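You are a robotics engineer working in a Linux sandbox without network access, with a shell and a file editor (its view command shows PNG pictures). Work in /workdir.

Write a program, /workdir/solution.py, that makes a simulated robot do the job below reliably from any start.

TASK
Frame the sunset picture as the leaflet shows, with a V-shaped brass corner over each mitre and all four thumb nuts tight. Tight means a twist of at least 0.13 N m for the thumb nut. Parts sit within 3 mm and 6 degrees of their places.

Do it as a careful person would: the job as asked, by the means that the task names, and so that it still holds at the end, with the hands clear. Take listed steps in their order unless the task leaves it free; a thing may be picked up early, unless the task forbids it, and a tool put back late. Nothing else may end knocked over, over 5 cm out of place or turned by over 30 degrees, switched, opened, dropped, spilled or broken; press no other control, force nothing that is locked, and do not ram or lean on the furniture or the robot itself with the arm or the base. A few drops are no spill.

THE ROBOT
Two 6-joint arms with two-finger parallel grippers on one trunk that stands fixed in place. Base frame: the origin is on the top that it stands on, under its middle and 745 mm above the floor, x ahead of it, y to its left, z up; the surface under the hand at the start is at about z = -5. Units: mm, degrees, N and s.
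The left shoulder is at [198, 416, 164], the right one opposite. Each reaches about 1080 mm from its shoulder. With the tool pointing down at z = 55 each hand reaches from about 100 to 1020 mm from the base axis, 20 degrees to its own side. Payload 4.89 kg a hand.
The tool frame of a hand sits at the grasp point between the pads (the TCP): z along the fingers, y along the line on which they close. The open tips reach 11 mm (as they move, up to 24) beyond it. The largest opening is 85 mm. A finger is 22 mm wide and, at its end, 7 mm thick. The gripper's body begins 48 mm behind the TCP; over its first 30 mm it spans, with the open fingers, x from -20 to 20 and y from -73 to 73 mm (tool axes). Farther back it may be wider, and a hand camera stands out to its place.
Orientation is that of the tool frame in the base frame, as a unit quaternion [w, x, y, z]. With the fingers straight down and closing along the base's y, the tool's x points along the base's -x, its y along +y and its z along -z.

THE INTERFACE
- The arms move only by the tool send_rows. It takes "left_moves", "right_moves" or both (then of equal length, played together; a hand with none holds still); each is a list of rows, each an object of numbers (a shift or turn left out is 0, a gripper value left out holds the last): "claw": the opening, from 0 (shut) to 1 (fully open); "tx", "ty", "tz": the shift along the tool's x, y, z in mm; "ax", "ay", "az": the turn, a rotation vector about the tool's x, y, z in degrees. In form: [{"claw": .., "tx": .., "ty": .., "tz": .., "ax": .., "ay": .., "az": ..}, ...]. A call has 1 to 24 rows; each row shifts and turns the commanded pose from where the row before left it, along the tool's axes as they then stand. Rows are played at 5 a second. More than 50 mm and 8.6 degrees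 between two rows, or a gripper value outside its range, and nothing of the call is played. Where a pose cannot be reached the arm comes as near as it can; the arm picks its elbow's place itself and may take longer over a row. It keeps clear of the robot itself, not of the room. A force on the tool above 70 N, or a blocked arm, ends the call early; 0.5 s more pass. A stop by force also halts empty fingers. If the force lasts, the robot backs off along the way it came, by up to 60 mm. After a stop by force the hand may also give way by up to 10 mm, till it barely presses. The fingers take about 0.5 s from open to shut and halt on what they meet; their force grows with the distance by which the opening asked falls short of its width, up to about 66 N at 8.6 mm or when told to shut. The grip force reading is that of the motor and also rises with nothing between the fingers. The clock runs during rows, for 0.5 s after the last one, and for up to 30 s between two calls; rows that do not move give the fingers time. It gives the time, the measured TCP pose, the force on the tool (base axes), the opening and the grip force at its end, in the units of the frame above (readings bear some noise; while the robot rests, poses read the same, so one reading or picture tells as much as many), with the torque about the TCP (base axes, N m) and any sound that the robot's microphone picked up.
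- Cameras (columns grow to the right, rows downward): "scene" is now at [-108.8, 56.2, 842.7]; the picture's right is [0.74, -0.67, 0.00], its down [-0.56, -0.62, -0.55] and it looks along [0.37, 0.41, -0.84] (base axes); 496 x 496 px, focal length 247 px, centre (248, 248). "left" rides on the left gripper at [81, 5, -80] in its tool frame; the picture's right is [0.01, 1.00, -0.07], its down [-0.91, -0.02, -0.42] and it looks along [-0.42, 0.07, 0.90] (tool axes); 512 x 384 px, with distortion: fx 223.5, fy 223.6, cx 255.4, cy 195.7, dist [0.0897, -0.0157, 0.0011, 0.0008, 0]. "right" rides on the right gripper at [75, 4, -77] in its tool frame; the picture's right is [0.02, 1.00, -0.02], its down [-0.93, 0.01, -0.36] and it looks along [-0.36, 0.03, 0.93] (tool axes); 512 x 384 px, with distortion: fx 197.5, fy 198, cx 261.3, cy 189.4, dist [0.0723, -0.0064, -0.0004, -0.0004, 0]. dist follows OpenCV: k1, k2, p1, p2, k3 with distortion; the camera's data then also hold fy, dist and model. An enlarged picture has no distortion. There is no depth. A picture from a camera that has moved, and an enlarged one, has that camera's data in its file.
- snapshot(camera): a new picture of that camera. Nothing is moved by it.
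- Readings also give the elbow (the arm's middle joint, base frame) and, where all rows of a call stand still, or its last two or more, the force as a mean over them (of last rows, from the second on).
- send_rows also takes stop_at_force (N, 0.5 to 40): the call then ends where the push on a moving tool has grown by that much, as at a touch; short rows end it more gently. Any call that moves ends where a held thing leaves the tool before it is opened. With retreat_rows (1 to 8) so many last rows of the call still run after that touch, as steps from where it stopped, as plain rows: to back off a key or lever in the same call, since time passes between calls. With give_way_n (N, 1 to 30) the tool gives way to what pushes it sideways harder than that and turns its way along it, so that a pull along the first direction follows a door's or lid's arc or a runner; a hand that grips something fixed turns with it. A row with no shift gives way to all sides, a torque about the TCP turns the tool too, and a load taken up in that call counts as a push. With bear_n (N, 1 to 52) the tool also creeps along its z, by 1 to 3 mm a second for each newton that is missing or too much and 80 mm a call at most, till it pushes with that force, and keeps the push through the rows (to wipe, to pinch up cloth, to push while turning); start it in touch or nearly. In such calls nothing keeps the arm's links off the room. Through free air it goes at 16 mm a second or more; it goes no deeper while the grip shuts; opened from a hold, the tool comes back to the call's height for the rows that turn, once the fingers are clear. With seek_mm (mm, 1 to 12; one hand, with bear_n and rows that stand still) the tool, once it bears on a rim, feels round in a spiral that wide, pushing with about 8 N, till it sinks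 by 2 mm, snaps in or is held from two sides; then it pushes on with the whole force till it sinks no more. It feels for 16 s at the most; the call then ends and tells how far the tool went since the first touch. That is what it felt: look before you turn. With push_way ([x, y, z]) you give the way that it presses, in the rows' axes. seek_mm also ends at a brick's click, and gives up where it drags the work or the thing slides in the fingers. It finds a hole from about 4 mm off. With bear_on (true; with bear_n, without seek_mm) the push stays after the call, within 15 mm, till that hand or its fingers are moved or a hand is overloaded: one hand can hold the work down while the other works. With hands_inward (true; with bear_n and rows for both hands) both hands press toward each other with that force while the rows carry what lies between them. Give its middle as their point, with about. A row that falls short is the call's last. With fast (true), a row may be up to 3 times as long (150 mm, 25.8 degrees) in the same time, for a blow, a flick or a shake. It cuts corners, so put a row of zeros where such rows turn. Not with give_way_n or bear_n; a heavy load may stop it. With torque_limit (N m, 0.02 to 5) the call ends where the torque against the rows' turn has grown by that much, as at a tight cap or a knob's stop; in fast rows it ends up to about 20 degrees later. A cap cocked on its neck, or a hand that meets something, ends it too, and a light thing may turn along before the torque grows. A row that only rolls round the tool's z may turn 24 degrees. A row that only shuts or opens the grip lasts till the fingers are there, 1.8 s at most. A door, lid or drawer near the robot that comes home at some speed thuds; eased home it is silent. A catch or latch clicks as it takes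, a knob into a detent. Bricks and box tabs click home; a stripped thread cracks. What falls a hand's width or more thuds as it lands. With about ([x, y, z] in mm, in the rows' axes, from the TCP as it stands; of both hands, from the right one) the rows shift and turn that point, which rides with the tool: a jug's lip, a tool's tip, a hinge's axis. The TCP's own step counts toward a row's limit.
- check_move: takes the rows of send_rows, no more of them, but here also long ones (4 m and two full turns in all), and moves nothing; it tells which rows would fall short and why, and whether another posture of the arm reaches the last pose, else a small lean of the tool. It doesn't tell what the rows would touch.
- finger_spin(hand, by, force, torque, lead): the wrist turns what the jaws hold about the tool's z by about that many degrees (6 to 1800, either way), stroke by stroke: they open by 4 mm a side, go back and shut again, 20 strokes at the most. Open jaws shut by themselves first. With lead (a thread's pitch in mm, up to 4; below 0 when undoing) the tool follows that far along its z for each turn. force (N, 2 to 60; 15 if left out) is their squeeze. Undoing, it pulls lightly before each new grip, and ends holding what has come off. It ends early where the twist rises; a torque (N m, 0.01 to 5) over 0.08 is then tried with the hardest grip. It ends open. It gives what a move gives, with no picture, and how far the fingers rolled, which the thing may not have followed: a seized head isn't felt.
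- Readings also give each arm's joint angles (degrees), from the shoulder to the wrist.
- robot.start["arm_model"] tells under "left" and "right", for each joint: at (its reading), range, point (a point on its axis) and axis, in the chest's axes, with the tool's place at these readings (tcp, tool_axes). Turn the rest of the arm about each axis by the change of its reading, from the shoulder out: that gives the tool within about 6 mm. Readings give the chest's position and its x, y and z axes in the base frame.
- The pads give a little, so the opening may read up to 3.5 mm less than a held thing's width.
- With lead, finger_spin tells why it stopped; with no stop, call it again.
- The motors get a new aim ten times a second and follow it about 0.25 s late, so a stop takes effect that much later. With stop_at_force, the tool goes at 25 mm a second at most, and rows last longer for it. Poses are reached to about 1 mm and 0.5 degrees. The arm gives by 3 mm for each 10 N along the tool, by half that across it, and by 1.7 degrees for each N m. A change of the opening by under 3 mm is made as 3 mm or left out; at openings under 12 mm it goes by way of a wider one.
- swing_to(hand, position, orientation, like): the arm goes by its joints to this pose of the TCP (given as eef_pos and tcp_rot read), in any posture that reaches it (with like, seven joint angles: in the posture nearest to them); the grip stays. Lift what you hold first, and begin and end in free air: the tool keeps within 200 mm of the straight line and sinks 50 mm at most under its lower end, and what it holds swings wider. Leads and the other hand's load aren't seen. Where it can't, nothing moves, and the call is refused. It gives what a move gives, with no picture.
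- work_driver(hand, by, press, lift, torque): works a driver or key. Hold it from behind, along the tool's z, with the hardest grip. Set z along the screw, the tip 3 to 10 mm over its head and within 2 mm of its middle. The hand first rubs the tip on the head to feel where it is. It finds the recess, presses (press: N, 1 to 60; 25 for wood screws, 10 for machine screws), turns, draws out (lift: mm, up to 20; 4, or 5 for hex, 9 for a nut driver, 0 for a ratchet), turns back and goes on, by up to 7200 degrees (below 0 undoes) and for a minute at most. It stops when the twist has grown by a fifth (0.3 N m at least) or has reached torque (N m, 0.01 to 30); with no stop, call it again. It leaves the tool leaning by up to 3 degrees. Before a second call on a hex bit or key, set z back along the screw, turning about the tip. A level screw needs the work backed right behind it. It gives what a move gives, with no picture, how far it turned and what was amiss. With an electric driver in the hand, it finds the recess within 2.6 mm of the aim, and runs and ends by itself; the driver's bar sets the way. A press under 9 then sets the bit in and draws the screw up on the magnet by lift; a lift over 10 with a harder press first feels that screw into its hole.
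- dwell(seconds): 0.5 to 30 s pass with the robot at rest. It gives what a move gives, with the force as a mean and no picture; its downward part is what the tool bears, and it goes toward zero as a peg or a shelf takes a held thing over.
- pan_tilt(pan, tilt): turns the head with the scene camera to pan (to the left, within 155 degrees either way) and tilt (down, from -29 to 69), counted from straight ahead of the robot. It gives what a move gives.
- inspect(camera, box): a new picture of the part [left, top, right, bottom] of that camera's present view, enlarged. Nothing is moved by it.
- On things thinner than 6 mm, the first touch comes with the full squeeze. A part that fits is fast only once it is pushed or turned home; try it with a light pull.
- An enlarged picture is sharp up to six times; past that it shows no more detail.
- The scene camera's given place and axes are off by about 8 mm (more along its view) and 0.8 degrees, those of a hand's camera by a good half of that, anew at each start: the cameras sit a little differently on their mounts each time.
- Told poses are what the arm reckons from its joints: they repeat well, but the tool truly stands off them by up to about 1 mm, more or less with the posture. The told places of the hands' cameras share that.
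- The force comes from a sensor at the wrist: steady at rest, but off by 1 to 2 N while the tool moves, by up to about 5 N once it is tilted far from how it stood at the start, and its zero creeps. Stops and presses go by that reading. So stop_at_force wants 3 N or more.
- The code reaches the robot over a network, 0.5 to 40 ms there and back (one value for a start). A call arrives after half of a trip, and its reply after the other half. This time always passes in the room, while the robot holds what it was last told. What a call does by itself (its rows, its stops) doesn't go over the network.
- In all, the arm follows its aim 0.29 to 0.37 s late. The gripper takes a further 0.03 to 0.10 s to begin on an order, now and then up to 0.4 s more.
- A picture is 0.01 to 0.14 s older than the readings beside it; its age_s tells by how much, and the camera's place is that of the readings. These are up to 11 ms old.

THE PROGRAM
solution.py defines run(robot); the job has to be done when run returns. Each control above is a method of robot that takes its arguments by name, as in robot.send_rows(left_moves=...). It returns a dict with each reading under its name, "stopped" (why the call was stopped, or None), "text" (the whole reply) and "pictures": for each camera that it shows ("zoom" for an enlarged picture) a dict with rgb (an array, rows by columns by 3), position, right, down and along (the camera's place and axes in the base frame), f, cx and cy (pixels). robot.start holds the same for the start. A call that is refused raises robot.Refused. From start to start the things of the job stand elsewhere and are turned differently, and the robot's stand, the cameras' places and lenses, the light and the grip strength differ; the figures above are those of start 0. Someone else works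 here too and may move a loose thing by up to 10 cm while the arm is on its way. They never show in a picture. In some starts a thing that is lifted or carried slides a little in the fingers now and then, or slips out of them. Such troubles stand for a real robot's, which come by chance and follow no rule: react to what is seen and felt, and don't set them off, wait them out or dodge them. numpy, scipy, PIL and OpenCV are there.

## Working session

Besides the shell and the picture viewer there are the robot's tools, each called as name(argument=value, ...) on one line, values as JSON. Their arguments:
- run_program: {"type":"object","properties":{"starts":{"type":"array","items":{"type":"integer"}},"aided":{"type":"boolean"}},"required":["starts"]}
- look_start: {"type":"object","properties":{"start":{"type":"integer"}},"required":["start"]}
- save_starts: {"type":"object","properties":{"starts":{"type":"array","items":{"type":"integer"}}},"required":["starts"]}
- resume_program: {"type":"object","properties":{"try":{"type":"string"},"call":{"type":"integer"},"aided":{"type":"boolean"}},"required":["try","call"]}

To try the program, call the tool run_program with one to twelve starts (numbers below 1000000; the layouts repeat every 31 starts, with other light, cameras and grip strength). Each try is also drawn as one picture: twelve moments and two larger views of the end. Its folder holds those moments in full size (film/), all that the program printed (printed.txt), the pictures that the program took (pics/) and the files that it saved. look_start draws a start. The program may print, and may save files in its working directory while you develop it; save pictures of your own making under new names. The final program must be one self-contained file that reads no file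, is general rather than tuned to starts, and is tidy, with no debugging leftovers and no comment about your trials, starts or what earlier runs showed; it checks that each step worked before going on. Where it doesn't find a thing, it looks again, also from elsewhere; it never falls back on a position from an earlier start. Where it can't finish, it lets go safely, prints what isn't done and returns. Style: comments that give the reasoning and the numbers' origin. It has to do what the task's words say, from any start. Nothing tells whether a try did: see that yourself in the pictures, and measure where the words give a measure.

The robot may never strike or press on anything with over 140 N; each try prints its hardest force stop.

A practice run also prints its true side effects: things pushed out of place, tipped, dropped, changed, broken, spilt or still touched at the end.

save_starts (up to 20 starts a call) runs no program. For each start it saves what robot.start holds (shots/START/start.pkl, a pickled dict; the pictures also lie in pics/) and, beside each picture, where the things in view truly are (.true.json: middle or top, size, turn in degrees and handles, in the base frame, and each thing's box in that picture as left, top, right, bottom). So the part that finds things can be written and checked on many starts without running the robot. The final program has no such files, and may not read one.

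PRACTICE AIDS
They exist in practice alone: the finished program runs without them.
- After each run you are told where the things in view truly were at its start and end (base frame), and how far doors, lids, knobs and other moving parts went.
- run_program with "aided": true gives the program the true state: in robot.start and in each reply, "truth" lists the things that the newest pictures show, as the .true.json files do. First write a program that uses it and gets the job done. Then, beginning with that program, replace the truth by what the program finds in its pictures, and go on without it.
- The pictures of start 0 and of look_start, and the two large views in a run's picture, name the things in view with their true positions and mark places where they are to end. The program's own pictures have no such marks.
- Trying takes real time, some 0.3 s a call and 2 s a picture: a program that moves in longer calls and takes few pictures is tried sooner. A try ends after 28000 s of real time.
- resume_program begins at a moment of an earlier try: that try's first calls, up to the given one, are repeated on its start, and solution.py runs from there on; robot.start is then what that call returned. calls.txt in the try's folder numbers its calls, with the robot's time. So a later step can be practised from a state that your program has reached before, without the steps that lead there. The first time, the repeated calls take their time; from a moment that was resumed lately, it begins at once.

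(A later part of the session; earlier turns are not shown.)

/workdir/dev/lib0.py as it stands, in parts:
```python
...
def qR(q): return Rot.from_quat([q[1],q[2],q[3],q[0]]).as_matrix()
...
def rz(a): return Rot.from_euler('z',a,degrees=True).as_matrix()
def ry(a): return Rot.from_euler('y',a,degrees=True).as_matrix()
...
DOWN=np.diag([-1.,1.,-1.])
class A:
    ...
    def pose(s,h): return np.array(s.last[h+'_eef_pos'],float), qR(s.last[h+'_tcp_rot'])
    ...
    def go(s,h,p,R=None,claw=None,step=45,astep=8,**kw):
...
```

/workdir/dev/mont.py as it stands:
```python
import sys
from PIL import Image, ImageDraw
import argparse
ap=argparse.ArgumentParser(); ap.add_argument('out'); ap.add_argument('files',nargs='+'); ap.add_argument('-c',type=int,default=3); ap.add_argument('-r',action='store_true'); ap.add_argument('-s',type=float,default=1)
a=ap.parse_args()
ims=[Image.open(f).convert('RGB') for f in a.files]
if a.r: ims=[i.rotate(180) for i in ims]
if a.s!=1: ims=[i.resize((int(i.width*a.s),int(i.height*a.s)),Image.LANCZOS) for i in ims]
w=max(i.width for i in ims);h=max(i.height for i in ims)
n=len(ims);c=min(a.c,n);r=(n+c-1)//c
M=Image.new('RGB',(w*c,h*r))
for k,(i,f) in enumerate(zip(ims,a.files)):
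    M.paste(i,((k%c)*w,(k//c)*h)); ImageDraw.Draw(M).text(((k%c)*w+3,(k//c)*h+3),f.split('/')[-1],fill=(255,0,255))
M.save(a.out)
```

View /workdir/dev/m3.png

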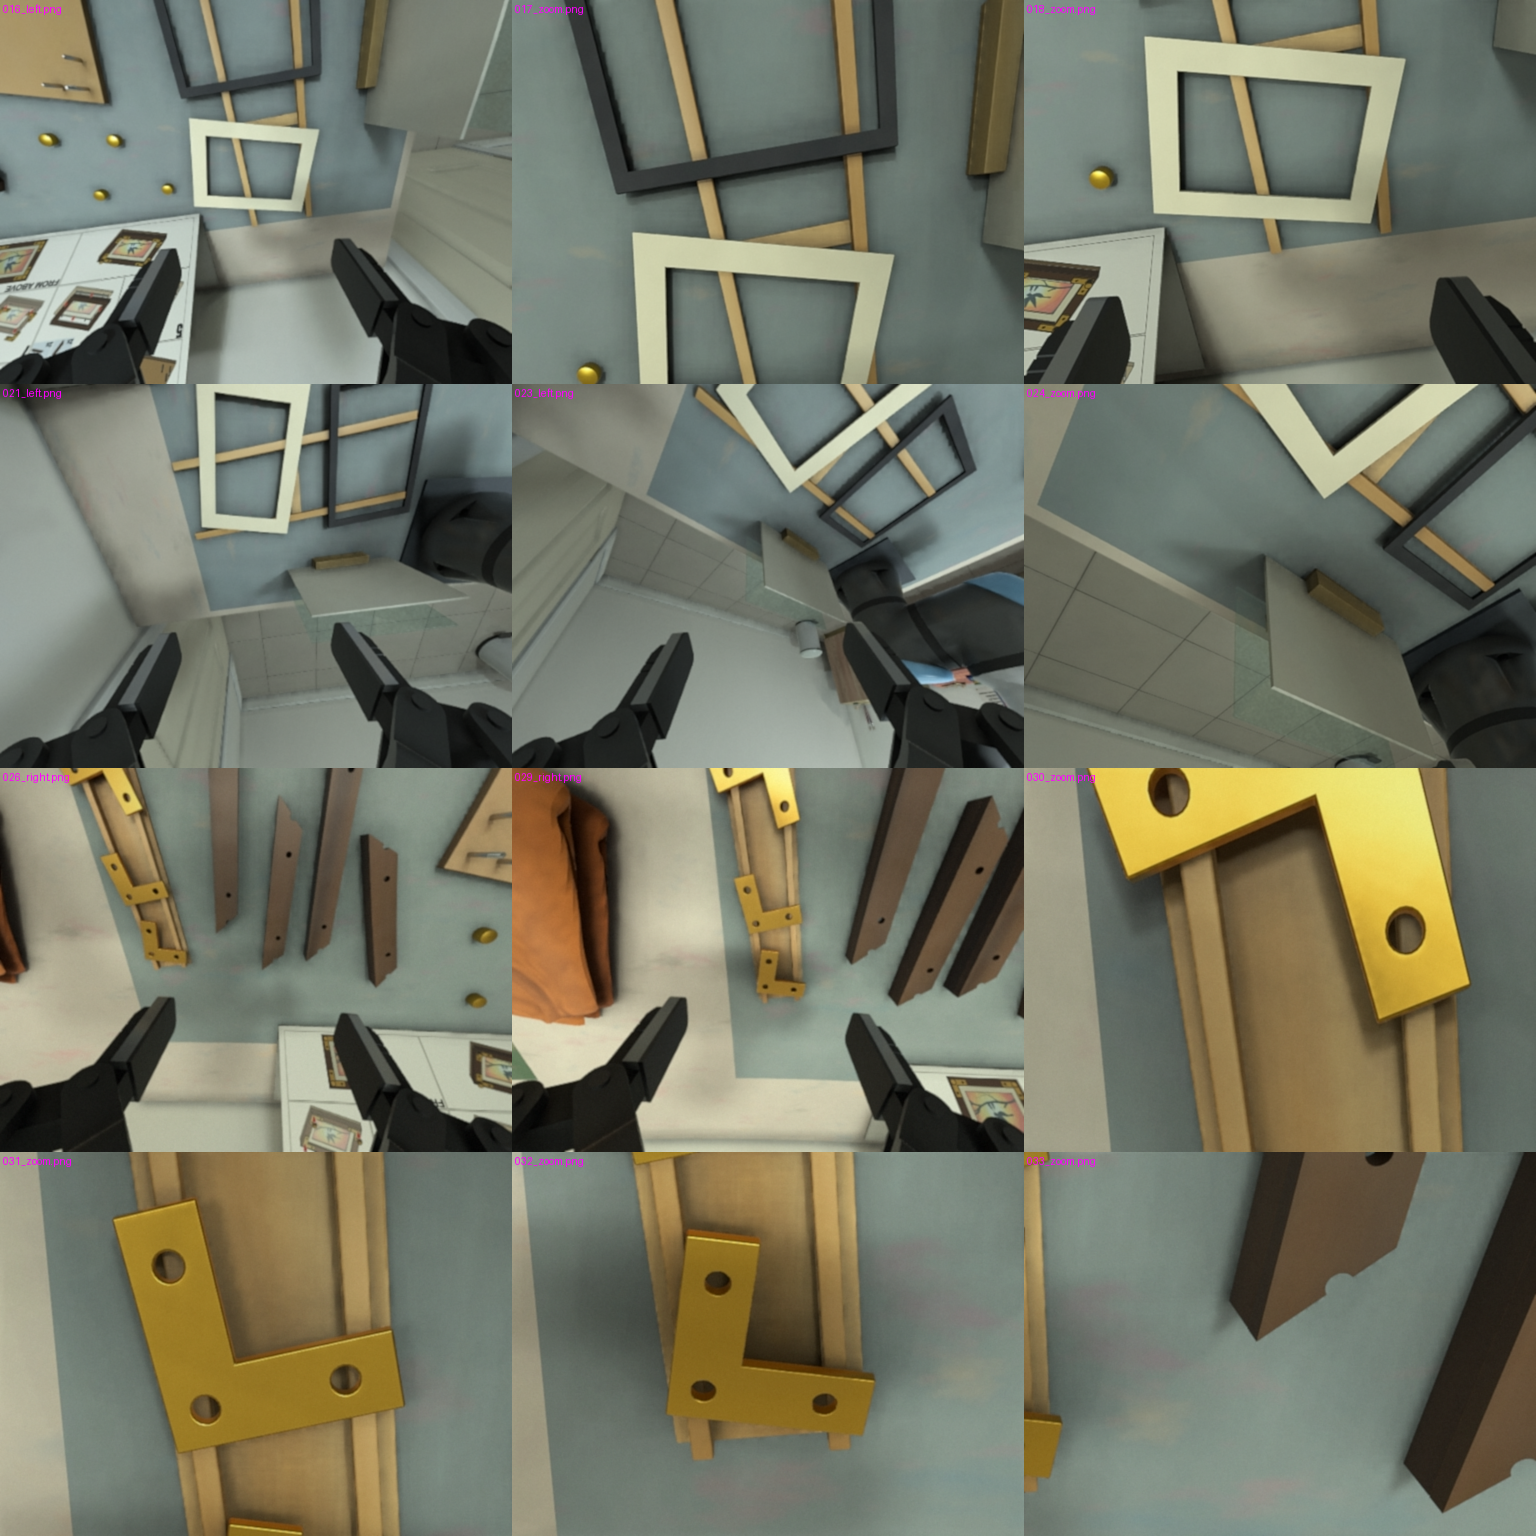

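```bash
cd /workdir/runs/006_start1/pics; python3 /workdir/dev/mont.py /workdir/dev/m2.png 01[0-4]*png -c 3; cd /workdir; grep -E "==|spacer|window" dev/tab.txt | paste - - - | sed 's/\[[^]]*\]//g; s/black spacer//; s/cream window mount//' | tr -s ' \t' ' '
```

```text
== 0 (193,929,4 y-80 t5) (367,912,9 y-83 t0)
== 1 (255,288,3 y-83 t5) (444,295,7 y-96 t0)
== 2 (484,449,13 y89 t0) (327,433,12 y90 t0)
== 3 (307,415,6 y-79 t4) (497,419,7 y-95 t0)
== 4 (226,363,12 y-112 t5) (421,318,14 y-107 t0)
== 5 (243,396,11 y-91 t0) (434,384,10 y-88 t0)
== 6 (399,559,10 y-76 t0) == 7 
 (295,348,13 y-107 t0) (462,319,12 y-101 t0) == 8 
 (248,508,9 y-86 t0) (448,502,8 y-82 t0) == 9 
 (446,399,10 y70 t0) (269,394,9 y91 t0) == 10 
 (291,292,14 y-93 t0) (466,284,13 y-93 t0) == 11 
 (389,831,1 y-99 t5) (551,841,5 y-96 t0) == 12 
 (630,898,7 y-121 t0) (772,769,5 y-130 t5) == 13 
 (312,699,6 y-89 t0) (491,662,5 y-105 t0) == 14 
 (312,315,4 y-89 t0) (518,335,3 y-74 t0) == 15 
 (282,388,2 y-96 t5) (460,370,3 y-102 t0) == 16 
 (421,250,12 y-88 t0) (583,288,11 y-87 t0) == 17 
 (225,409,5 y-82 t5) (403,405,7 y-88 t0) == 18 
 (297,340,15 y-89 t0) (488,318,14 y-95 t0) == 19 
 (240,402,3 y-83 t5) (410,401,7 y-82 t0) == 20 
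 (257,471,9 y-101 t0) (416,440,8 y-101 t0) == 21 
 (307,554,10 y-87 t5) (489,581,9 y-82 t5) == 22 
 (422,334,0 y-89 t5) (222,320,5 y-86 t0) == 23 
 (266,336,8 y-88 t5) (462,354,12 y-87 t0) == 24 
 (234,440,9 y-89 t4) (422,442,13 y-88 t0) == 25 
 (241,271,13 y-87 t0) (421,260,12 y-98 t0) == 26 
 (297,370,11 y-93 t0) (480,345,8 y-100 t5) == 27 
 (305,403,13 y-93 t0) (495,402,12 y-90 t0) == 28 
 (344,482,11 y-98 t0) (531,514,10 y-96 t7) == 29 
 (457,275,11 y80 t0) (287,273,10 y94 t0) == 30 
 (205,278,13 y-90 t0) (392,315,12 y-100 t0) == 31 
 (193,929,4 y-80 t5) (367,912,9 y-83 t0) == 32 
 (255,288,3 y-83 t5) (444,295,7 y-96 t0) == 33 
 (484,449,13 y89 t0) (327,433,12 y90 t0) 
```

View /workdir/dev/m2.png

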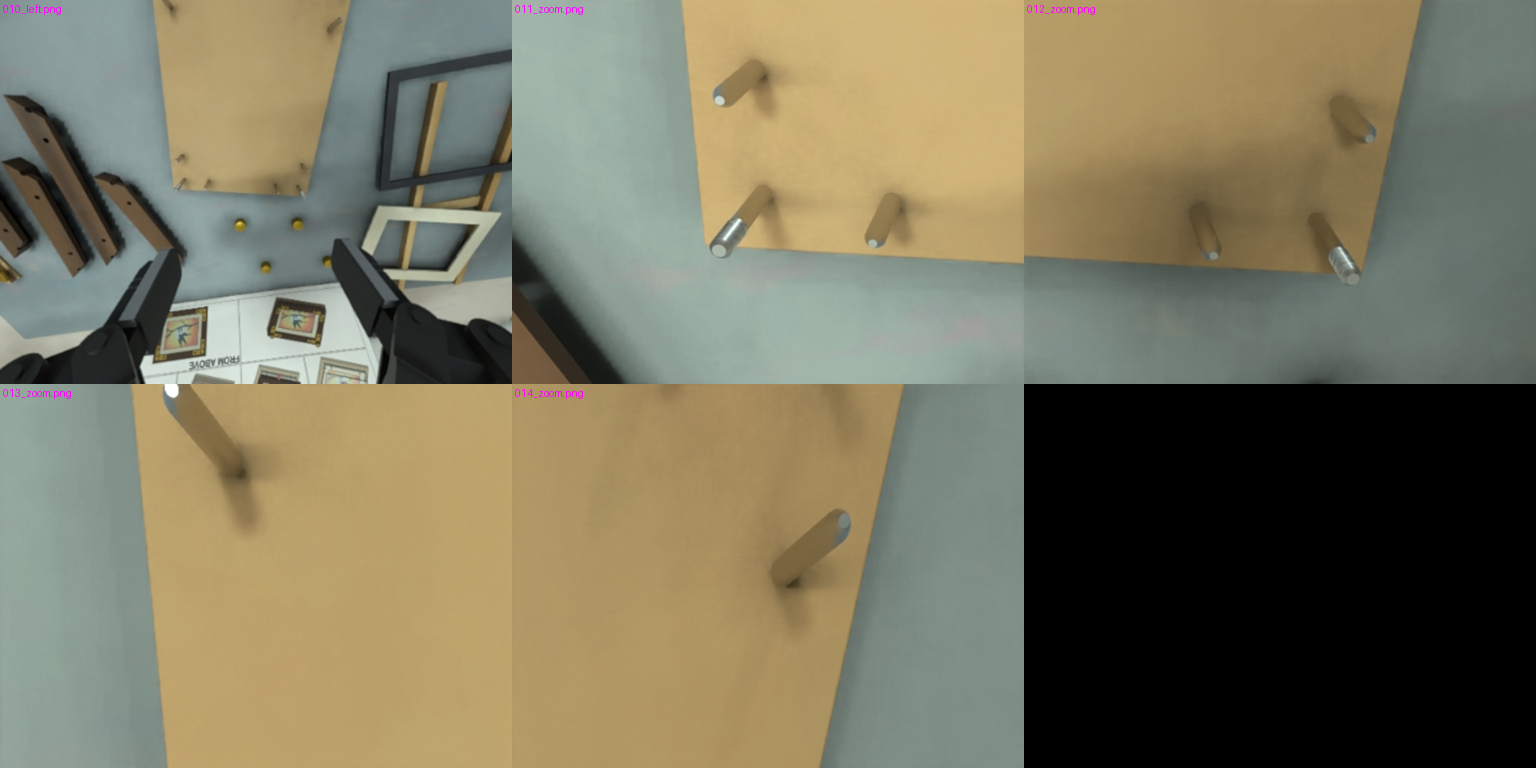

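```bash
cd /workdir
cat dev/lib0.py > solution.py; cat >> solution.py <<'E'
import time
def run(robot):
    a=A(robot)
    def show(t,r):
        a.last=r; print(t,r['time'],r['left_eef_pos'],r['left_tcp_rot'],r['left_force'],r['left_wrist_torque'],r['left_opening'],r['left_grip_force'],r['stopped'])
    r=a.go('left',[400,141,200],DOWN)
    show('dwell',robot.dwell(seconds=1))
    show('dwell',robot.dwell(seconds=2))
    for i in range(3): show('zero',robot.send_rows(left_moves=[{}]))
    for i in range(4): show('x.3',robot.send_rows(left_moves=[{'tx':0.3}]))
    for i in range(4): show('x-.3',robot.send_rows(left_moves=[{'tx':-0.3}]))
    for i in range(3): show('y.3',robot.send_rows(left_moves=[{'ty':0.3}]))
    for i in range(3): show('y-.3',robot.send_rows(left_moves=[{'ty':-0.3}]))
    for i in range(3): show('z.3',robot.send_rows(left_moves=[{'tz':0.3}]))
    for i in range(3): show('z-.3',robot.send_rows(left_moves=[{'tz':-0.3}]))
    for i in range(3):
        show('x40',robot.send_rows(left_moves=[{'tx':40}]))
        show('x-40',robot.send_rows(left_moves=[{'tx':-40}]))
    show('x40z',robot.send_rows(left_moves=[{'tx':40},{},{}]))
    show('x-40z',robot.send_rows(left_moves=[{'tx':-40},{},{}]))
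    r=robot.check_move(left_moves=[{'tx':300,'ty':200},{'tx':-1000}]); print(r)
    r=robot.check_move(left_moves=[{'tx':30,'ty':20}]); print(r['text'])
    show('shut',robot.send_rows(left_moves=[{'claw':0}]))
    a.go('left',[340,141,60],DOWN)
    r=robot.send_rows(left_moves=[{'tz':4}]*12,stop_at_force=3); show('touch',r); print(r['text'])
    show('dwell',robot.dwell(seconds=1))
    for i in range(4): show('z.3',robot.send_rows(left_moves=[{'tz':0.5},{},{}]))
    for i in range(8): show('z-.3',robot.send_rows(left_moves=[{'tz':-0.5},{},{}]))
    r=robot.send_rows(left_moves=[{'tz':0.6}]*12,stop_at_force=3); show('touch',r); print(r['text'])
    show('up',robot.send_rows(left_moves=[{'tz':-40}]))
    print([t for t in r['truth'] if 'panel' in t['name']])
E
```

```text
(no output)
```

run_program(starts=[27], aided=true)

```text
start 27: the program ran to its end; ended at 59 s after 54 calls; force stops 0; side effects: none; picture: runs/007_start27/film.png
truly, at the start (base frame, mm): frame back panel middle [340.0, 141.0, 24.0], turned -92.0 degrees; sunset picture middle [375.0, 596.0, 86.0], turned -5.0 degrees; black spacer middle [305.0, 403.0, 13.0], turned -93.0 degrees; cream window mount middle [495.0, 402.0, 12.0], turned -90.0 degrees; clear pane middle [371.0, 548.0, 86.0], turned -5.0 degrees; long frame rail middle [339.0, -29.0, 10.0], turned -6.0 degrees; short frame rail middle [307.0, -150.0, 10.0], turned -10.0 degrees; long frame rail middle [329.0, -95.0, 10.0], turned -7.0 degrees; short frame rail middle [47.0, -178.0, 10.0], turned 61.0 degrees; brass corner middle [198.0, -243.0, 12.0], turned 79.0 degrees; brass corner middle [275.0, -250.0, 12.0], turned 96.0 degrees; brass corner middle [357.0, -249.0, 12.0], turned 92.0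 degrees; brass corner middle [439.0, -255.0, 12.0], turned -83.0 degrees; thumb nut middle [165.0, -2.0, 5.0], turned 77.0 degrees; thumb nut middle [509.0, -19.0, 5.0], turned -178.0 degrees; thumb nut middle [493.0, -53.0, 5.0], turned 61.0 degrees
truly, at the end (base frame, mm): frame back panel middle [340.0, 141.0, 24.0], turned -92.0 degrees; sunset picture middle [375.0, 596.0, 86.0], turned -5.0 degrees; black spacer middle [305.0, 403.0, 13.0], turned -93.0 degrees; cream window mount middle [495.0, 402.0, 12.0], turned -90.0 degrees; clear pane middle [371.0, 548.0, 86.0], turned -5.0 degrees; long frame rail middle [339.0, -29.0, 10.0], turned -6.0 degrees; short frame rail middle [307.0, -150.0, 10.0], turned -10.0 degrees; long frame rail middle [329.0, -95.0, 10.0], turned -7.0 degrees; short frame rail middle [47.0, -178.0, 10.0], turned 61.0 degrees; brass corner middle [198.0, -243.0, 12.0], turned 79.0 degrees; brass corner middle [275.0, -250.0, 12.0], turned 96.0 degrees; brass corner middle [357.0, -249.0, 12.0], turned 92.0 degrees; brass corner middle [439.0, -255.0, 12.0], turned -83.0 degrees; thumb nut middle [165.0, -2.0, 5.0], turned 77.0 degrees; thumb nut middle [509.0, -19.0, 5.0], turned -178.0 degrees; thumb nut middle [493.0, -53.0, 5.0], turned 61.0 degrees
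.02] 0.0 67.4 None
z.3 44.5 [339.5, 141.4, 36.8] [-0.001, 0.0, 1.0, 0.0] [-0.1, -0.1, 2.5] [0.06, 0.07, 0.02] 0.0 67.1 None
z.3 45.7 [339.5, 141.4, 36.8] [0.0, 0.0, 1.0, 0.0] [-0.9, 0.0, 5.8] [0.12, 0.08, 0.01] 0.0 66.6 None
z-.3 47.0 [339.5, 141.4, 36.8] [0.0, 0.0, 1.0, 0.0] [-0.8, -0.1, 5.5] [0.14, 0.08, 0.01] 0.0 66.9 None
z-.3 48.3 [339.5, 141.4, 36.8] [-0.001, 0.0, 1.0, 0.0] [-0.1, -0.2, 2.9] [0.09, 0.09, 0.01] 0.0 66.7 None
z-.3 49.6 [339.5, 141.4, 36.8] [-0.001, 0.0, 1.0, 0.0] [-0.2, -0.1, 2.9] [0.09, 0.07, 0.01] 0.0 66.5 None
z-.3 50.9 [339.5, 141.4, 36.9] [-0.001, 0.0, 1.0, 0.0] [0.4, -0.7, -0.1] [0.11, 0.06, 0.01] 0.0 61.5 None
z-.3 52.1 [339.5, 141.4, 36.9] [-0.001, 0.0, 1.0, 0.0] [0.7, -0.4, 0.0] [0.07, 0.09, 0.0] 0.0 61.0 None
z-.3 53.4 [339.6, 141.5, 37.6] [-0.001, 0.0, 1.0, 0.0] [0.4, -1.1, -0.4] [0.16, 0.07, 0.01] 0.0 61.5 None
z-.3 54.7 [339.6, 141.5, 37.5] [-0.001, 0.0, 1.0, 0.0] [0.7, -0.8, -0.4] [0.14, 0.12, 0.0] 0.0 61.6 None
z-.3 56.0 [339.7, 141.4, 38.6] [-0.001, 0.0, 1.0, 0.0] [0.4, -0.4, -0.1] [0.07, 0.06, 0.01] 0.0 61.6 None
touch 58.0 [339.6, 141.4, 36.7] [-0.001, 0.0, 1.0, 0.0] [0.9, -1.1, 0.6] [0.16, 0.11, -0.01] 0.0 61.2 stopped in row 7 (left hand): the force on the tool changed by as much as was asked; the commanded pose now lies on the row's line, as far along as the tool got
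time: 58.0
left_eef_pos: [339.6, 141.4, 36.7]
left_tcp_rot: [-0.001, 0.0, 1.0, 0.0]
left_force: [0.9, -1.1, 0.6]
left_wrist_torque: [0.16, 0.11, -0.01]
left_opening: 0.0
left_grip_force: 61.2
left_joint angles: [25.0, 4.1, 0.0, 137.9, 141.9, 90.0, 25.0]
left_elbow: [85.1, 400.9, 588.0]
right_eef_pos: [591.1, -256.2, 330.6]
right_tcp_rot: [0.0, 0.0, 1.0, 0.0]
right_force: [-0.2, 0.2, 0.1]
right_wrist_torque: [-0.02, -0.03, 0.0]
right_opening: 85.1
right_grip_force: 0.1
right_joint angles: [3.2, 6.5, 0.0, 85.5, 91.9, 90.0, 3.2]
right_elbow: [107.2, -409.9, 586.2]
left joints allow a turn about the tool's z of: [200.0, -150.0]
chest position: [0.1, -0.1, 164.1]
chest axes: [[1.0, 0.0, 0.0], [0.0, 1.0, 0.0], [0.0, 0.0, 1.0]]
head pan, tilt: [17.2, 66.3]
stopped in row 7 (left hand): the force on the tool changed by as much as was asked; the commanded pose now lies on the row's line, as far along as the tool got
up 58.9 [339.2, 141.6, 76.2] [-0.001, 0.0, 1.0, 0.0] [0.5, 0.4, 0.0] [-0.05, 0.1, -0.03] 0.0 62.0 None
[{'name': 'frame back panel', 'centre': [340.0, 141.0, 24.0], 'size': [258.0, 204.0, 52.0], 'yaw': -92.0, 'tilt': 0, 'foot_top_z': [-2.0, 50.0]}]
```

```bash
cd /workdir; grep -E "^(left go|dwell|zero|x|y|z|shut|touch|\{|row|all|[A-Z])" runs/007_start27/printed.txt | cut -c1-900 | head -50;  grep -n -A3 "^{" runs/007_start27/printed.txt | cut -c1-300 | tail -3
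```

```text
left go [400 141 200] at [399.4 141.7 200. ] ang err 0.23 [21.6, -6.3, 0.0, 118.0, 111.8, 90.1, 21.6] [0.2, -0.2, 0.5]
dwell 3.2 [399.9, 141.9, 200.2] [0.001, 0.0, 1.0, -0.001] [0.4, -0.2, 0.6] [0.03, 0.09, -0.04] 85.1 0.0 None
dwell 5.8 [399.9, 141.9, 200.2] [0.001, 0.0, 1.0, -0.001] [0.8, -0.3, 0.4] [0.04, 0.14, -0.03] 85.1 0.1 None
zero 6.6 [399.9, 141.9, 200.2] [0.001, 0.0, 1.0, -0.001] [0.6, -0.1, 0.8] [0.0, 0.11, -0.03] 85.1 0.0 None
zero 7.5 [399.9, 141.9, 200.2] [0.001, 0.0, 1.0, -0.001] [0.5, -0.2, 0.8] [0.01, 0.1, -0.03] 85.1 0.0 None
zero 8.4 [399.9, 141.9, 200.2] [0.001, 0.0, 1.0, -0.001] [0.5, -0.1, 0.9] [0.01, 0.1, -0.04] 85.1 0.0 None
x.3 9.3 [399.9, 141.9, 200.2] [0.001, 0.0, 1.0, -0.001] [0.4, 0.0, 1.0] [-0.02, 0.08, -0.03] 85.1 0.1 None
x.3 10.2 [398.9, 141.6, 200.1] [0.001, 0.0, 1.0, -0.001] [0.9, -0.2, 0.4] [0.05, 0.15, -0.02] 85.1 0.1 None
x.3 11.0 [398.9, 141.6, 200.1] [0.001, 0.0, 1.0, -0.001] [0.5, -0.2, 0.4] [0.04, 0.1, -0.02] 85.1 0.0 None
x.3 11.9 [398.9, 141.6, 200.1] [0.001, 0.0, 1.0, -0.001] [0.5, -0.2, 0.3] [0.04, 0.1, -0.03] 85.1 0.1 None
x-.3 12.8 [398.9, 141.6, 200.1] [0.001, 0.0, 1.0, -0.001] [0.7, -0.1, 0.5] [0.02, 0.12, -0.03] 85.1 0.1 None
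x-.3 13.7 [398.9, 141.6, 200.1] [0.001, 0.0, 1.0, -0.001] [0.7, -0.2, 0.5] [0.04, 0.13, -0.03] 85.1 0.1 None
x-.3 14.6 [398.9, 141.6, 200.1] [0.001, 0.0, 1.0, -0.001] [0.8, -0.2, 0.5] [0.05, 0.14, -0.03] 85.1 0.0 None
x-.3 15.4 [399.9, 141.9, 200.1] [0.001, 0.0, 1.0, -0.001] [0.0, -0.8, 0.4] [0.11, 0.01, -0.02] 85.1 0.1 None
y.3 16.3 [399.9, 141.9, 200.1] [0.001, 0.0, 1.0, -0.001] [0.0, -0.7, 0.3] [0.11, 0.02, -0.02] 85.1 0.0 None
y.3 17.2 [399.9, 141.9, 200.1] [0.001, 0.0, 1.0, -0.001] [0.2, -0.7, 0.2] [0.1, 0.04, 0.0] 85.1 0.0 None
y.3 18.1 [399.9, 141.9, 200.1] [0.001, 0.0, 1.0, -0.001] [0.0, -0.6, 0.0] [0.1, 0.02, -0.02] 85.1 0.0 None
y-.3 19.0 [399.9, 141.9, 200.1] [0.001, 0.0, 1.0, -0.001] [0.2, -0.8, 0.3] [0.11, 0.04, -0.03] 85.1 0.0 None
y-.3 19.8 [399.9, 141.9, 200.1] [0.001, 0.0, 1.0, -0.001] [0.2, -0.7, 0.2] [0.11, 0.04, -0.02] 85.1 0.1 None
y-.3 20.7 [399.9, 141.9, 200.1] [0.001, 0.0, 1.0, -0.001] [0.3, -0.5, 0.4] [0.09, 0.06, -0.02] 85.1 0.0 None
z.3 21.6 [399.9, 141.9, 200.1] [0.001, 0.0, 1.0, -0.001] [0.1, -0.7, 0.4] [0.11, 0.02, -0.02] 85.1 0.0 None
z.3 22.5 [399.9, 141.9, 199.3] [0.001, 0.0, 1.0, -0.001] [0.5, -0.6, 0.3] [0.09, 0.08, -0.01] 85.1 0.1 None
z.3 23.4 [399.9, 141.9, 199.3] [0.001, 0.0, 1.0, -0.001] [0.2, -0.6, 0.2] [0.1, 0.03, -0.01] 85.1 0.0 None
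z-.3 24.2 [399.9, 141.9, 199.3] [0.001, 0.0, 1.0, -0.001] [0.3, -0.5, 0.2] [0.09, 0.05, -0.01] 85.1 0.1 None
z-.3 25.1 [399.9, 141.9, 199.3] [0.001, 0.0, 1.0, -0.001] [0.2, -0.9, 0.3] [0.14, 0.04, -0.01] 85.1 0.0 None
z-.3 26.0 [399.7, 141.8, 200.1] [0.001, 0.0, 1.0, -0.001] [0.6, -0.2, -0.1] [0.04, 0.09, -0.03] 85.1 0.1 None
x40 26.9 [359.9, 141.4, 199.4] [0.002, 0.0, 1.0, -0.001] [0.8, -0.2, 0.1] [0.02, 0.13, -0.03] 85.1 0.1 None
x-40 27.8 [399.4, 141.6, 200.5] [0.0, 0.0, 1.0, -0.001] [0.4, -0.2, 0.3] [0.04, 0.06, -0.03] 85.1 0.1 None
x40 28.6 [359.6, 141.6, 199.6] [0.002, 0.0, 1.0, -0.001] [0.6, -0.9, 0.0] [0.14, 0.1, -0.03] 85.1 0.1 None
x-40 29.5 [399.9, 141.6, 200.3] [0.0, 0.0, 1.0, -0.001] [0.3, -0.3, 0.3] [0.05, 0.05, 0.0] 85.1 0.0 None
x40 30.4 [359.7, 141.9, 199.7] [0.002, 0.0, 1.0, -0.001] [0.7, 0.1, 0.3] [0.01, 0.11, -0.03] 85.1 0.1 None
x-40 31.3 [400.0, 141.0, 200.4] [0.0, 0.0, 1.0, -0.001] [0.7, -1.0, 0.0] [0.15, 0.12, -0.01] 85.1 0.1 None
x40z 32.6 [359.9, 141.3, 200.3] [0.001, 0.0, 1.0, -0.001] [0.3, -0.4, 0.0] [0.05, 0.05, -0.01] 85.1 0.1 None
x-40z 33.9 [400.0, 141.5, 200.0] [0.0, 0.0, 1.0, -0.001] [0.8, -0.4, 0.1] [0.07, 0.13, -0.01] 85.1 0.0 None
{'stopped': None, 'text': "left hand would fall short: row 1, 2 (row 1: the arm would meet the robot's body; short by 80.0 mm and 0.0 degrees; no clear posture reaches the last pose from here)", 'left hand would fall short': "row 1, 2 (row 1: the arm would meet the robot's body; short by 80.0 mm and 0.0 degrees; no clear posture reaches the last pose from here)", 'truth': [{'name': 'frame back panel', 'centre': [340.0, 141.0, 24.0], 'size': [258.0, 204.0, 52.0], 'yaw': -92.0, 'tilt': 0, 'foot_top_z': [-2.0, 50.0]}, {'name': 'sunset picture', 'centre': [375.0, 596.0, 86.0], 'size': [217.0, 162.0, 3.0], 'yaw':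 -5.0, 'tilt': 90, 'foot_top_z': [4.0, 167.0]}, {'name': 'black spacer', 'centre': [305.0, 403.0, 13.0], 'size': [217.0, 162.0, 5.0], 'yaw': -93.0, 'tilt': 0, 'foot_top_z': [10.0, 16.0]}, {'name': 'cream window mount', 'centre': [495.0, 402.0, 12.0], 'size': [217.0, 162.0, 3.0], 'yaw'
shut 35.4 [400.0, 141.4, 199.9] [0.001, 0.0, 1.0, -0.001] [0.9, -0.1, -0.1] [0.02, 0.15, -0.01] 0.0 61.8 None
left go [340 141  60] at [339.1 141.5  60.1] ang err 0.16 [25.1, 0.5, 0.0, 136.4, 136.8, 90.0, 25.1] [0.2, -0.9, 0.7]
touch 39.1 [339.5, 141.4, 36.9] [-0.001, 0.0, 1.0, 0.0] [0.7, -0.4, 0.5] [0.07, 0.07, 0.01] 0.0 66.7 stopped in row 9 (left hand): the force on the tool changed by as much as was asked; the commanded pose now lies on the row's line, as far along as the tool got
dwell 40.6 [339.5, 141.4, 36.9] [-0.001, 0.0, 1.0, 0.0] [0.6, -0.5, 0.0] [0.09, 0.09, 0.01] 0.0 61.3 None
z.3 41.9 [339.5, 141.4, 36.9] [-0.001, 0.0, 1.0, 0.0] [0.5, -0.4, -0.1] [0.09, 0.09, 0.0] 0.0 61.9 None
z.3 43.2 [339.5, 141.4, 36.8] [-0.001, 0.0, 1.0, 0.0] [-0.3, -0.2, 2.6] [0.07, 0.05, 0.02] 0.0 67.4 None
z.3 44.5 [339.5, 141.4, 36.8] [-0.001, 0.0, 1.0, 0.0] [-0.1, -0.1, 2.5] [0.06, 0.07, 0.02] 0.0 67.1 None
z.3 45.7 [339.5, 141.4, 36.8] [0.0, 0.0, 1.0, 0.0] [-0.9, 0.0, 5.8] [0.12, 0.08, 0.01] 0.0 66.6 None
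z-.3 47.0 [339.5, 141.4, 36.8] [0.0, 0.0, 1.0, 0.0] [-0.8, -0.1, 5.5] [0.14, 0.08, 0.01] 0.0 66.9 None
z-.3 48.3 [339.5, 141.4, 36.8] [-0.001, 0.0, 1.0, 0.0] [-0.1, -0.2, 2.9] [0.09, 0.09, 0.01] 0.0 66.7 None
z-.3 49.6 [339.5, 141.4, 36.8] [-0.001, 0.0, 1.0, 0.0] [-0.2, -0.1, 2.9] [0.09, 0.07, 0.01] 0.0 66.5 None
z-.3 50.9 [339.5, 141.4, 36.9] [-0.001, 0.0, 1.0, 0.0] [0.4, -0.7, -0.1] [0.11, 0.06, 0.01] 0.0 61.5 None
z-.3 52.1 [339.5, 141.4, 36.9] [-0.001, 0.0, 1.0, 0.0] [0.7, -0.4, 0.0] [0.07, 0.09, 0.0] 0.0 61.0 None
z-.3 53.4 [339.6, 141.5, 37.6] [-0.001, 0.0, 1.0, 0.0] [0.4, -1.1, -0.4] [0.16, 0.07, 0.01] 0.0 61.5 None
z-.3 54.7 [339.6, 141.5, 37.5] [-0.001, 0.0, 1.0, 0.0] [0.7, -0.8, -0.4] [0.14, 0.12, 0.0] 0.0 61.6 None
36-every row is in reach
37-shut 35.4 [400.0, 141.4, 199.9] [0.001, 0.0, 1.0, -0.001] [0.9, -0.1, -0.1] [0.02, 0.15, -0.01] 0.0 61.8 None
38-left go [340 141  60] at [339.1 141.5  60.1] ang err 0.16 [25.1, 0.5, 0.0, 136.4, 136.8, 90.0, 25.1] [0.2, -0.9, 0.7]
```

```bash
cd /workdir
cat >> dev/lib0.py <<'E'
class Pic:
    def __init__(s,d):
        s.d=d; s.rgb=d['rgb']; s.c=np.array(d['position'],float)
        M=np.array([d['right'],d['down'],d['along']],float).T
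        u,_,vt=np.linalg.svd(M); s.R=u@vt
        s.fx=d['f']; s.fy=d.get('fy',d['f']); s.cx=d['cx']; s.cy=d['cy']; s.k=np.array(d.get('dist',[0]*5),float)
    def project(s,P):
        q=(np.asarray(P,float)-s.c)@s.R
        x=q[...,0]/q[...,2]; y=q[...,1]/q[...,2]; r2=x*x+y*y
        k1,k2,p1,p2,k3=s.k; g=1+r2*(k1+r2*(k2+r2*k3))
        return np.stack([s.cx+s.fx*(x*g+2*p1*x*y+p2*(r2+2*x*x)), s.cy+s.fy*(y*g+p1*(r2+2*y*y)+2*p2*x*y)],-1)
SHOTS=[]
def snap(a,h,tag='',at=None,w=86,base=None):
    if at is None:
        r=a.r.snapshot(camera=h); d=r['pictures'][h]
    else:
        u,v=base.project(at); W,H=base.rgb.shape[1],base.rgb.shape[0]; hh=w*H/W
        if not(0<u<W and 0<v<H): return None
        l=int(np.clip(u-w/2,0,W-w)); t=int(np.clip(v-hh/2,0,H-hh))
        r=a.r.inspect(camera=h,box=[l,t,l+w,int(t+hh)]); d=r['pictures']['zoom']
    SHOTS.append(dict(tag=tag,hand=h,pic=d,pose=a.pose(h) if h!='scene' else None,zoom=at is not None,truth=r.get('truth')))
    return Pic(d)
def aim(a,h,P,dist,R):
    # TCP place that puts P at this distance on the camera's axis
    p0=Pic(a.r.start['pictures'][h]); t0=np.array(a.r.start[h+'_eef_pos']); R0=qR(a.r.start[h+'_tcp_rot'])
    c=R0.T@(p0.c-t0); al=R0.T@p0.R[:,2]; dn=R0.T@p0.R[:,1]
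    v=al-0.3*dn; v/=np.linalg.norm(v)
    return np.array(P,float)-R@(c+dist*v)
E
cat dev/lib0.py > solution.py; cat >> solution.py <<'E'
def run(robot):
    a=A(robot)
    C=np.array([340,141,12.]); Y=rz(-92)
    for yaw,tilt,d in ((0,0,260),(60,0,250),(120,0,250),(90,25,280),(-60,0,250),(-90,-20,270),(0,-25,270),(0,20,270)):
        R=rz(yaw)@ry(tilt)@DOWN
        a.go('left',aim(a,'left',C,d,R),R); a.last=robot.dwell(seconds=0.5)
        b=snap(a,'left','panel')
        for sx in (-1,1):
            for sy in (-1,1): snap(a,'left','pz',C+Y@np.array([sx*102,sy*76,10]),96,b)
    a.go('left',[450,300,300],DOWN)
    pickle.dump(SHOTS,open('shots.pkl','wb'))
E
```

```text
(no output)
```

run_program(starts=[27])

```text
start 27: the program ran to its end; ended at 30 s after 54 calls; force stops 0; side effects: none; picture: runs/008_start27/film.png
truly, at the start (base frame, mm): frame back panel middle [340.0, 141.0, 24.0], turned -92.0 degrees; sunset picture middle [375.0, 596.0, 86.0], turned -5.0 degrees; black spacer middle [305.0, 403.0, 13.0], turned -93.0 degrees; cream window mount middle [495.0, 402.0, 12.0], turned -90.0 degrees; clear pane middle [371.0, 548.0, 86.0], turned -5.0 degrees; long frame rail middle [339.0, -29.0, 10.0], turned -6.0 degrees; short frame rail middle [307.0, -150.0, 10.0], turned -10.0 degrees; long frame rail middle [329.0, -95.0, 10.0], turned -7.0 degrees; short frame rail middle [47.0, -178.0, 10.0], turned 61.0 degrees; brass corner middle [198.0, -243.0, 12.0], turned 79.0 degrees; brass corner middle [275.0, -250.0, 12.0], turned 96.0 degrees; brass corner middle [357.0, -249.0, 12.0], turned 92.0 degrees; brass corner middle [439.0, -255.0, 12.0], turned -83.0 degrees; thumb nut middle [165.0, -2.0, 5.0], turned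 77.0 degrees; thumb nut middle [509.0, -19.0, 5.0], turned -178.0 degrees; thumb nut middle [493.0, -53.0, 5.0], turned 61.0 degrees
truly, at the end (base frame, mm): frame back panel middle [340.0, 141.0, 24.0], turned -92.0 degrees; sunset picture middle [375.0, 596.0, 86.0], turned -5.0 degrees; black spacer middle [305.0, 403.0, 13.0], turned -93.0 degrees; cream window mount middle [495.0, 402.0, 12.0], turned -90.0 degrees; clear pane middle [371.0, 548.0, 86.0], turned -5.0 degrees; long frame rail middle [339.0, -29.0, 10.0], turned -6.0 degrees; short frame rail middle [307.0, -150.0, 10.0], turned -10.0 degrees; long frame rail middle [329.0, -95.0, 10.0], turned -7.0 degrees; short frame rail middle [47.0, -178.0, 10.0], turned 61.0 degrees; brass corner middle [198.0, -243.0, 12.0], turned 79.0 degrees; brass corner middle [275.0, -250.0, 12.0], turned 96.0 degrees; brass corner middle [357.0, -249.0, 12.0], turned 92.0 degrees; brass corner middle [439.0, -255.0, 12.0], turned -83.0 degrees; thumb nut middle [165.0, -2.0, 5.0], turned 77.0 degrees; thumb nut middle [509.0, -19.0, 5.0], turned -178.0 degrees; thumb nut middle [493.0, -53.0, 5.0], turned 61.0 degrees
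left go [405.3 117.9 189.1] at [404.6 117.7 189.2] ang err 0.23 [24.3, -2.8, 0.0, 116.5, 113.8, 90.1, 24.3] [0.7, -0.5, 0.5]
left go [392.5 186.9 179.1] at [392.4 186.8 179.4] ang err 0.38 [15.9, -9.9, 0.0, 124.1, 113.9, 90.2, 76.0] [0.5, -0.7, -0.3]
left go [326.5 209.4 179.1] at [326.7 209.8 178.7] ang err 0.32 [14.8, -21.4, 0.0, 132.2, 110.9, 89.7, 134.8] [0.3, -0.2, -0.3]
left go [364.4 282.  163.6] at [364.3 282.2 164.4] ang err 0.20 [-19.4, -26.2, 0.0, 138.2, 103.3, 66.3, 68.9] [-1.0, -0.4, -0.4]
left go [353.5  72.6 179.1] at [352.6  72.6 177.8] ang err 0.54 [33.0, -2.5, 0.0, 118.0, 115.4, 90.5, -27.3] [0.8, -1.0, 0.5]
left go [316.3 144.3 209.8] at [316.1 144.5 209.3] ang err 0.40 [12.0, -25.4, 0.0, 133.1, 111.9, 70.1, -77.2] [-0.4, -0.9, -0.3]
left go [319.4 117.3 208.8] at [319.9 116.9 209.1] ang err 0.59 [39.5, -18.1, 0.0, 134.6, 136.8, 105.7, 36.7] [1.0, -1.3, 0.8]
left go [464.6 117.3 165.7] at [463.7 118.6 165.1] ang err 0.46 [18.2, 13.9, 0.0, 98.8, 93.2, 83.7, 17.4] [-1.0, -0.4, -0.1]
left go [450 300 300] at [449.4 300.1 301. ] ang err 0.26 [-2.1, -14.5, 0.0, 109.3, 95.0, 89.9, -2.1] [0.6, -0.4, -0.2]
```

```bash
cd /workdir; ls runs/008_start27; cd runs/008_start27/pics; python3 /workdir/dev/mont.py /workdir/dev/m.png $(ls *left.png *zoom.png | sort | sed -n '2,6p;17,21p;32,36p') -c 5 -s 0.75
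```

```text
calls.txt
film
film.png
pics
printed.txt
shots.pkl
solution.py
```

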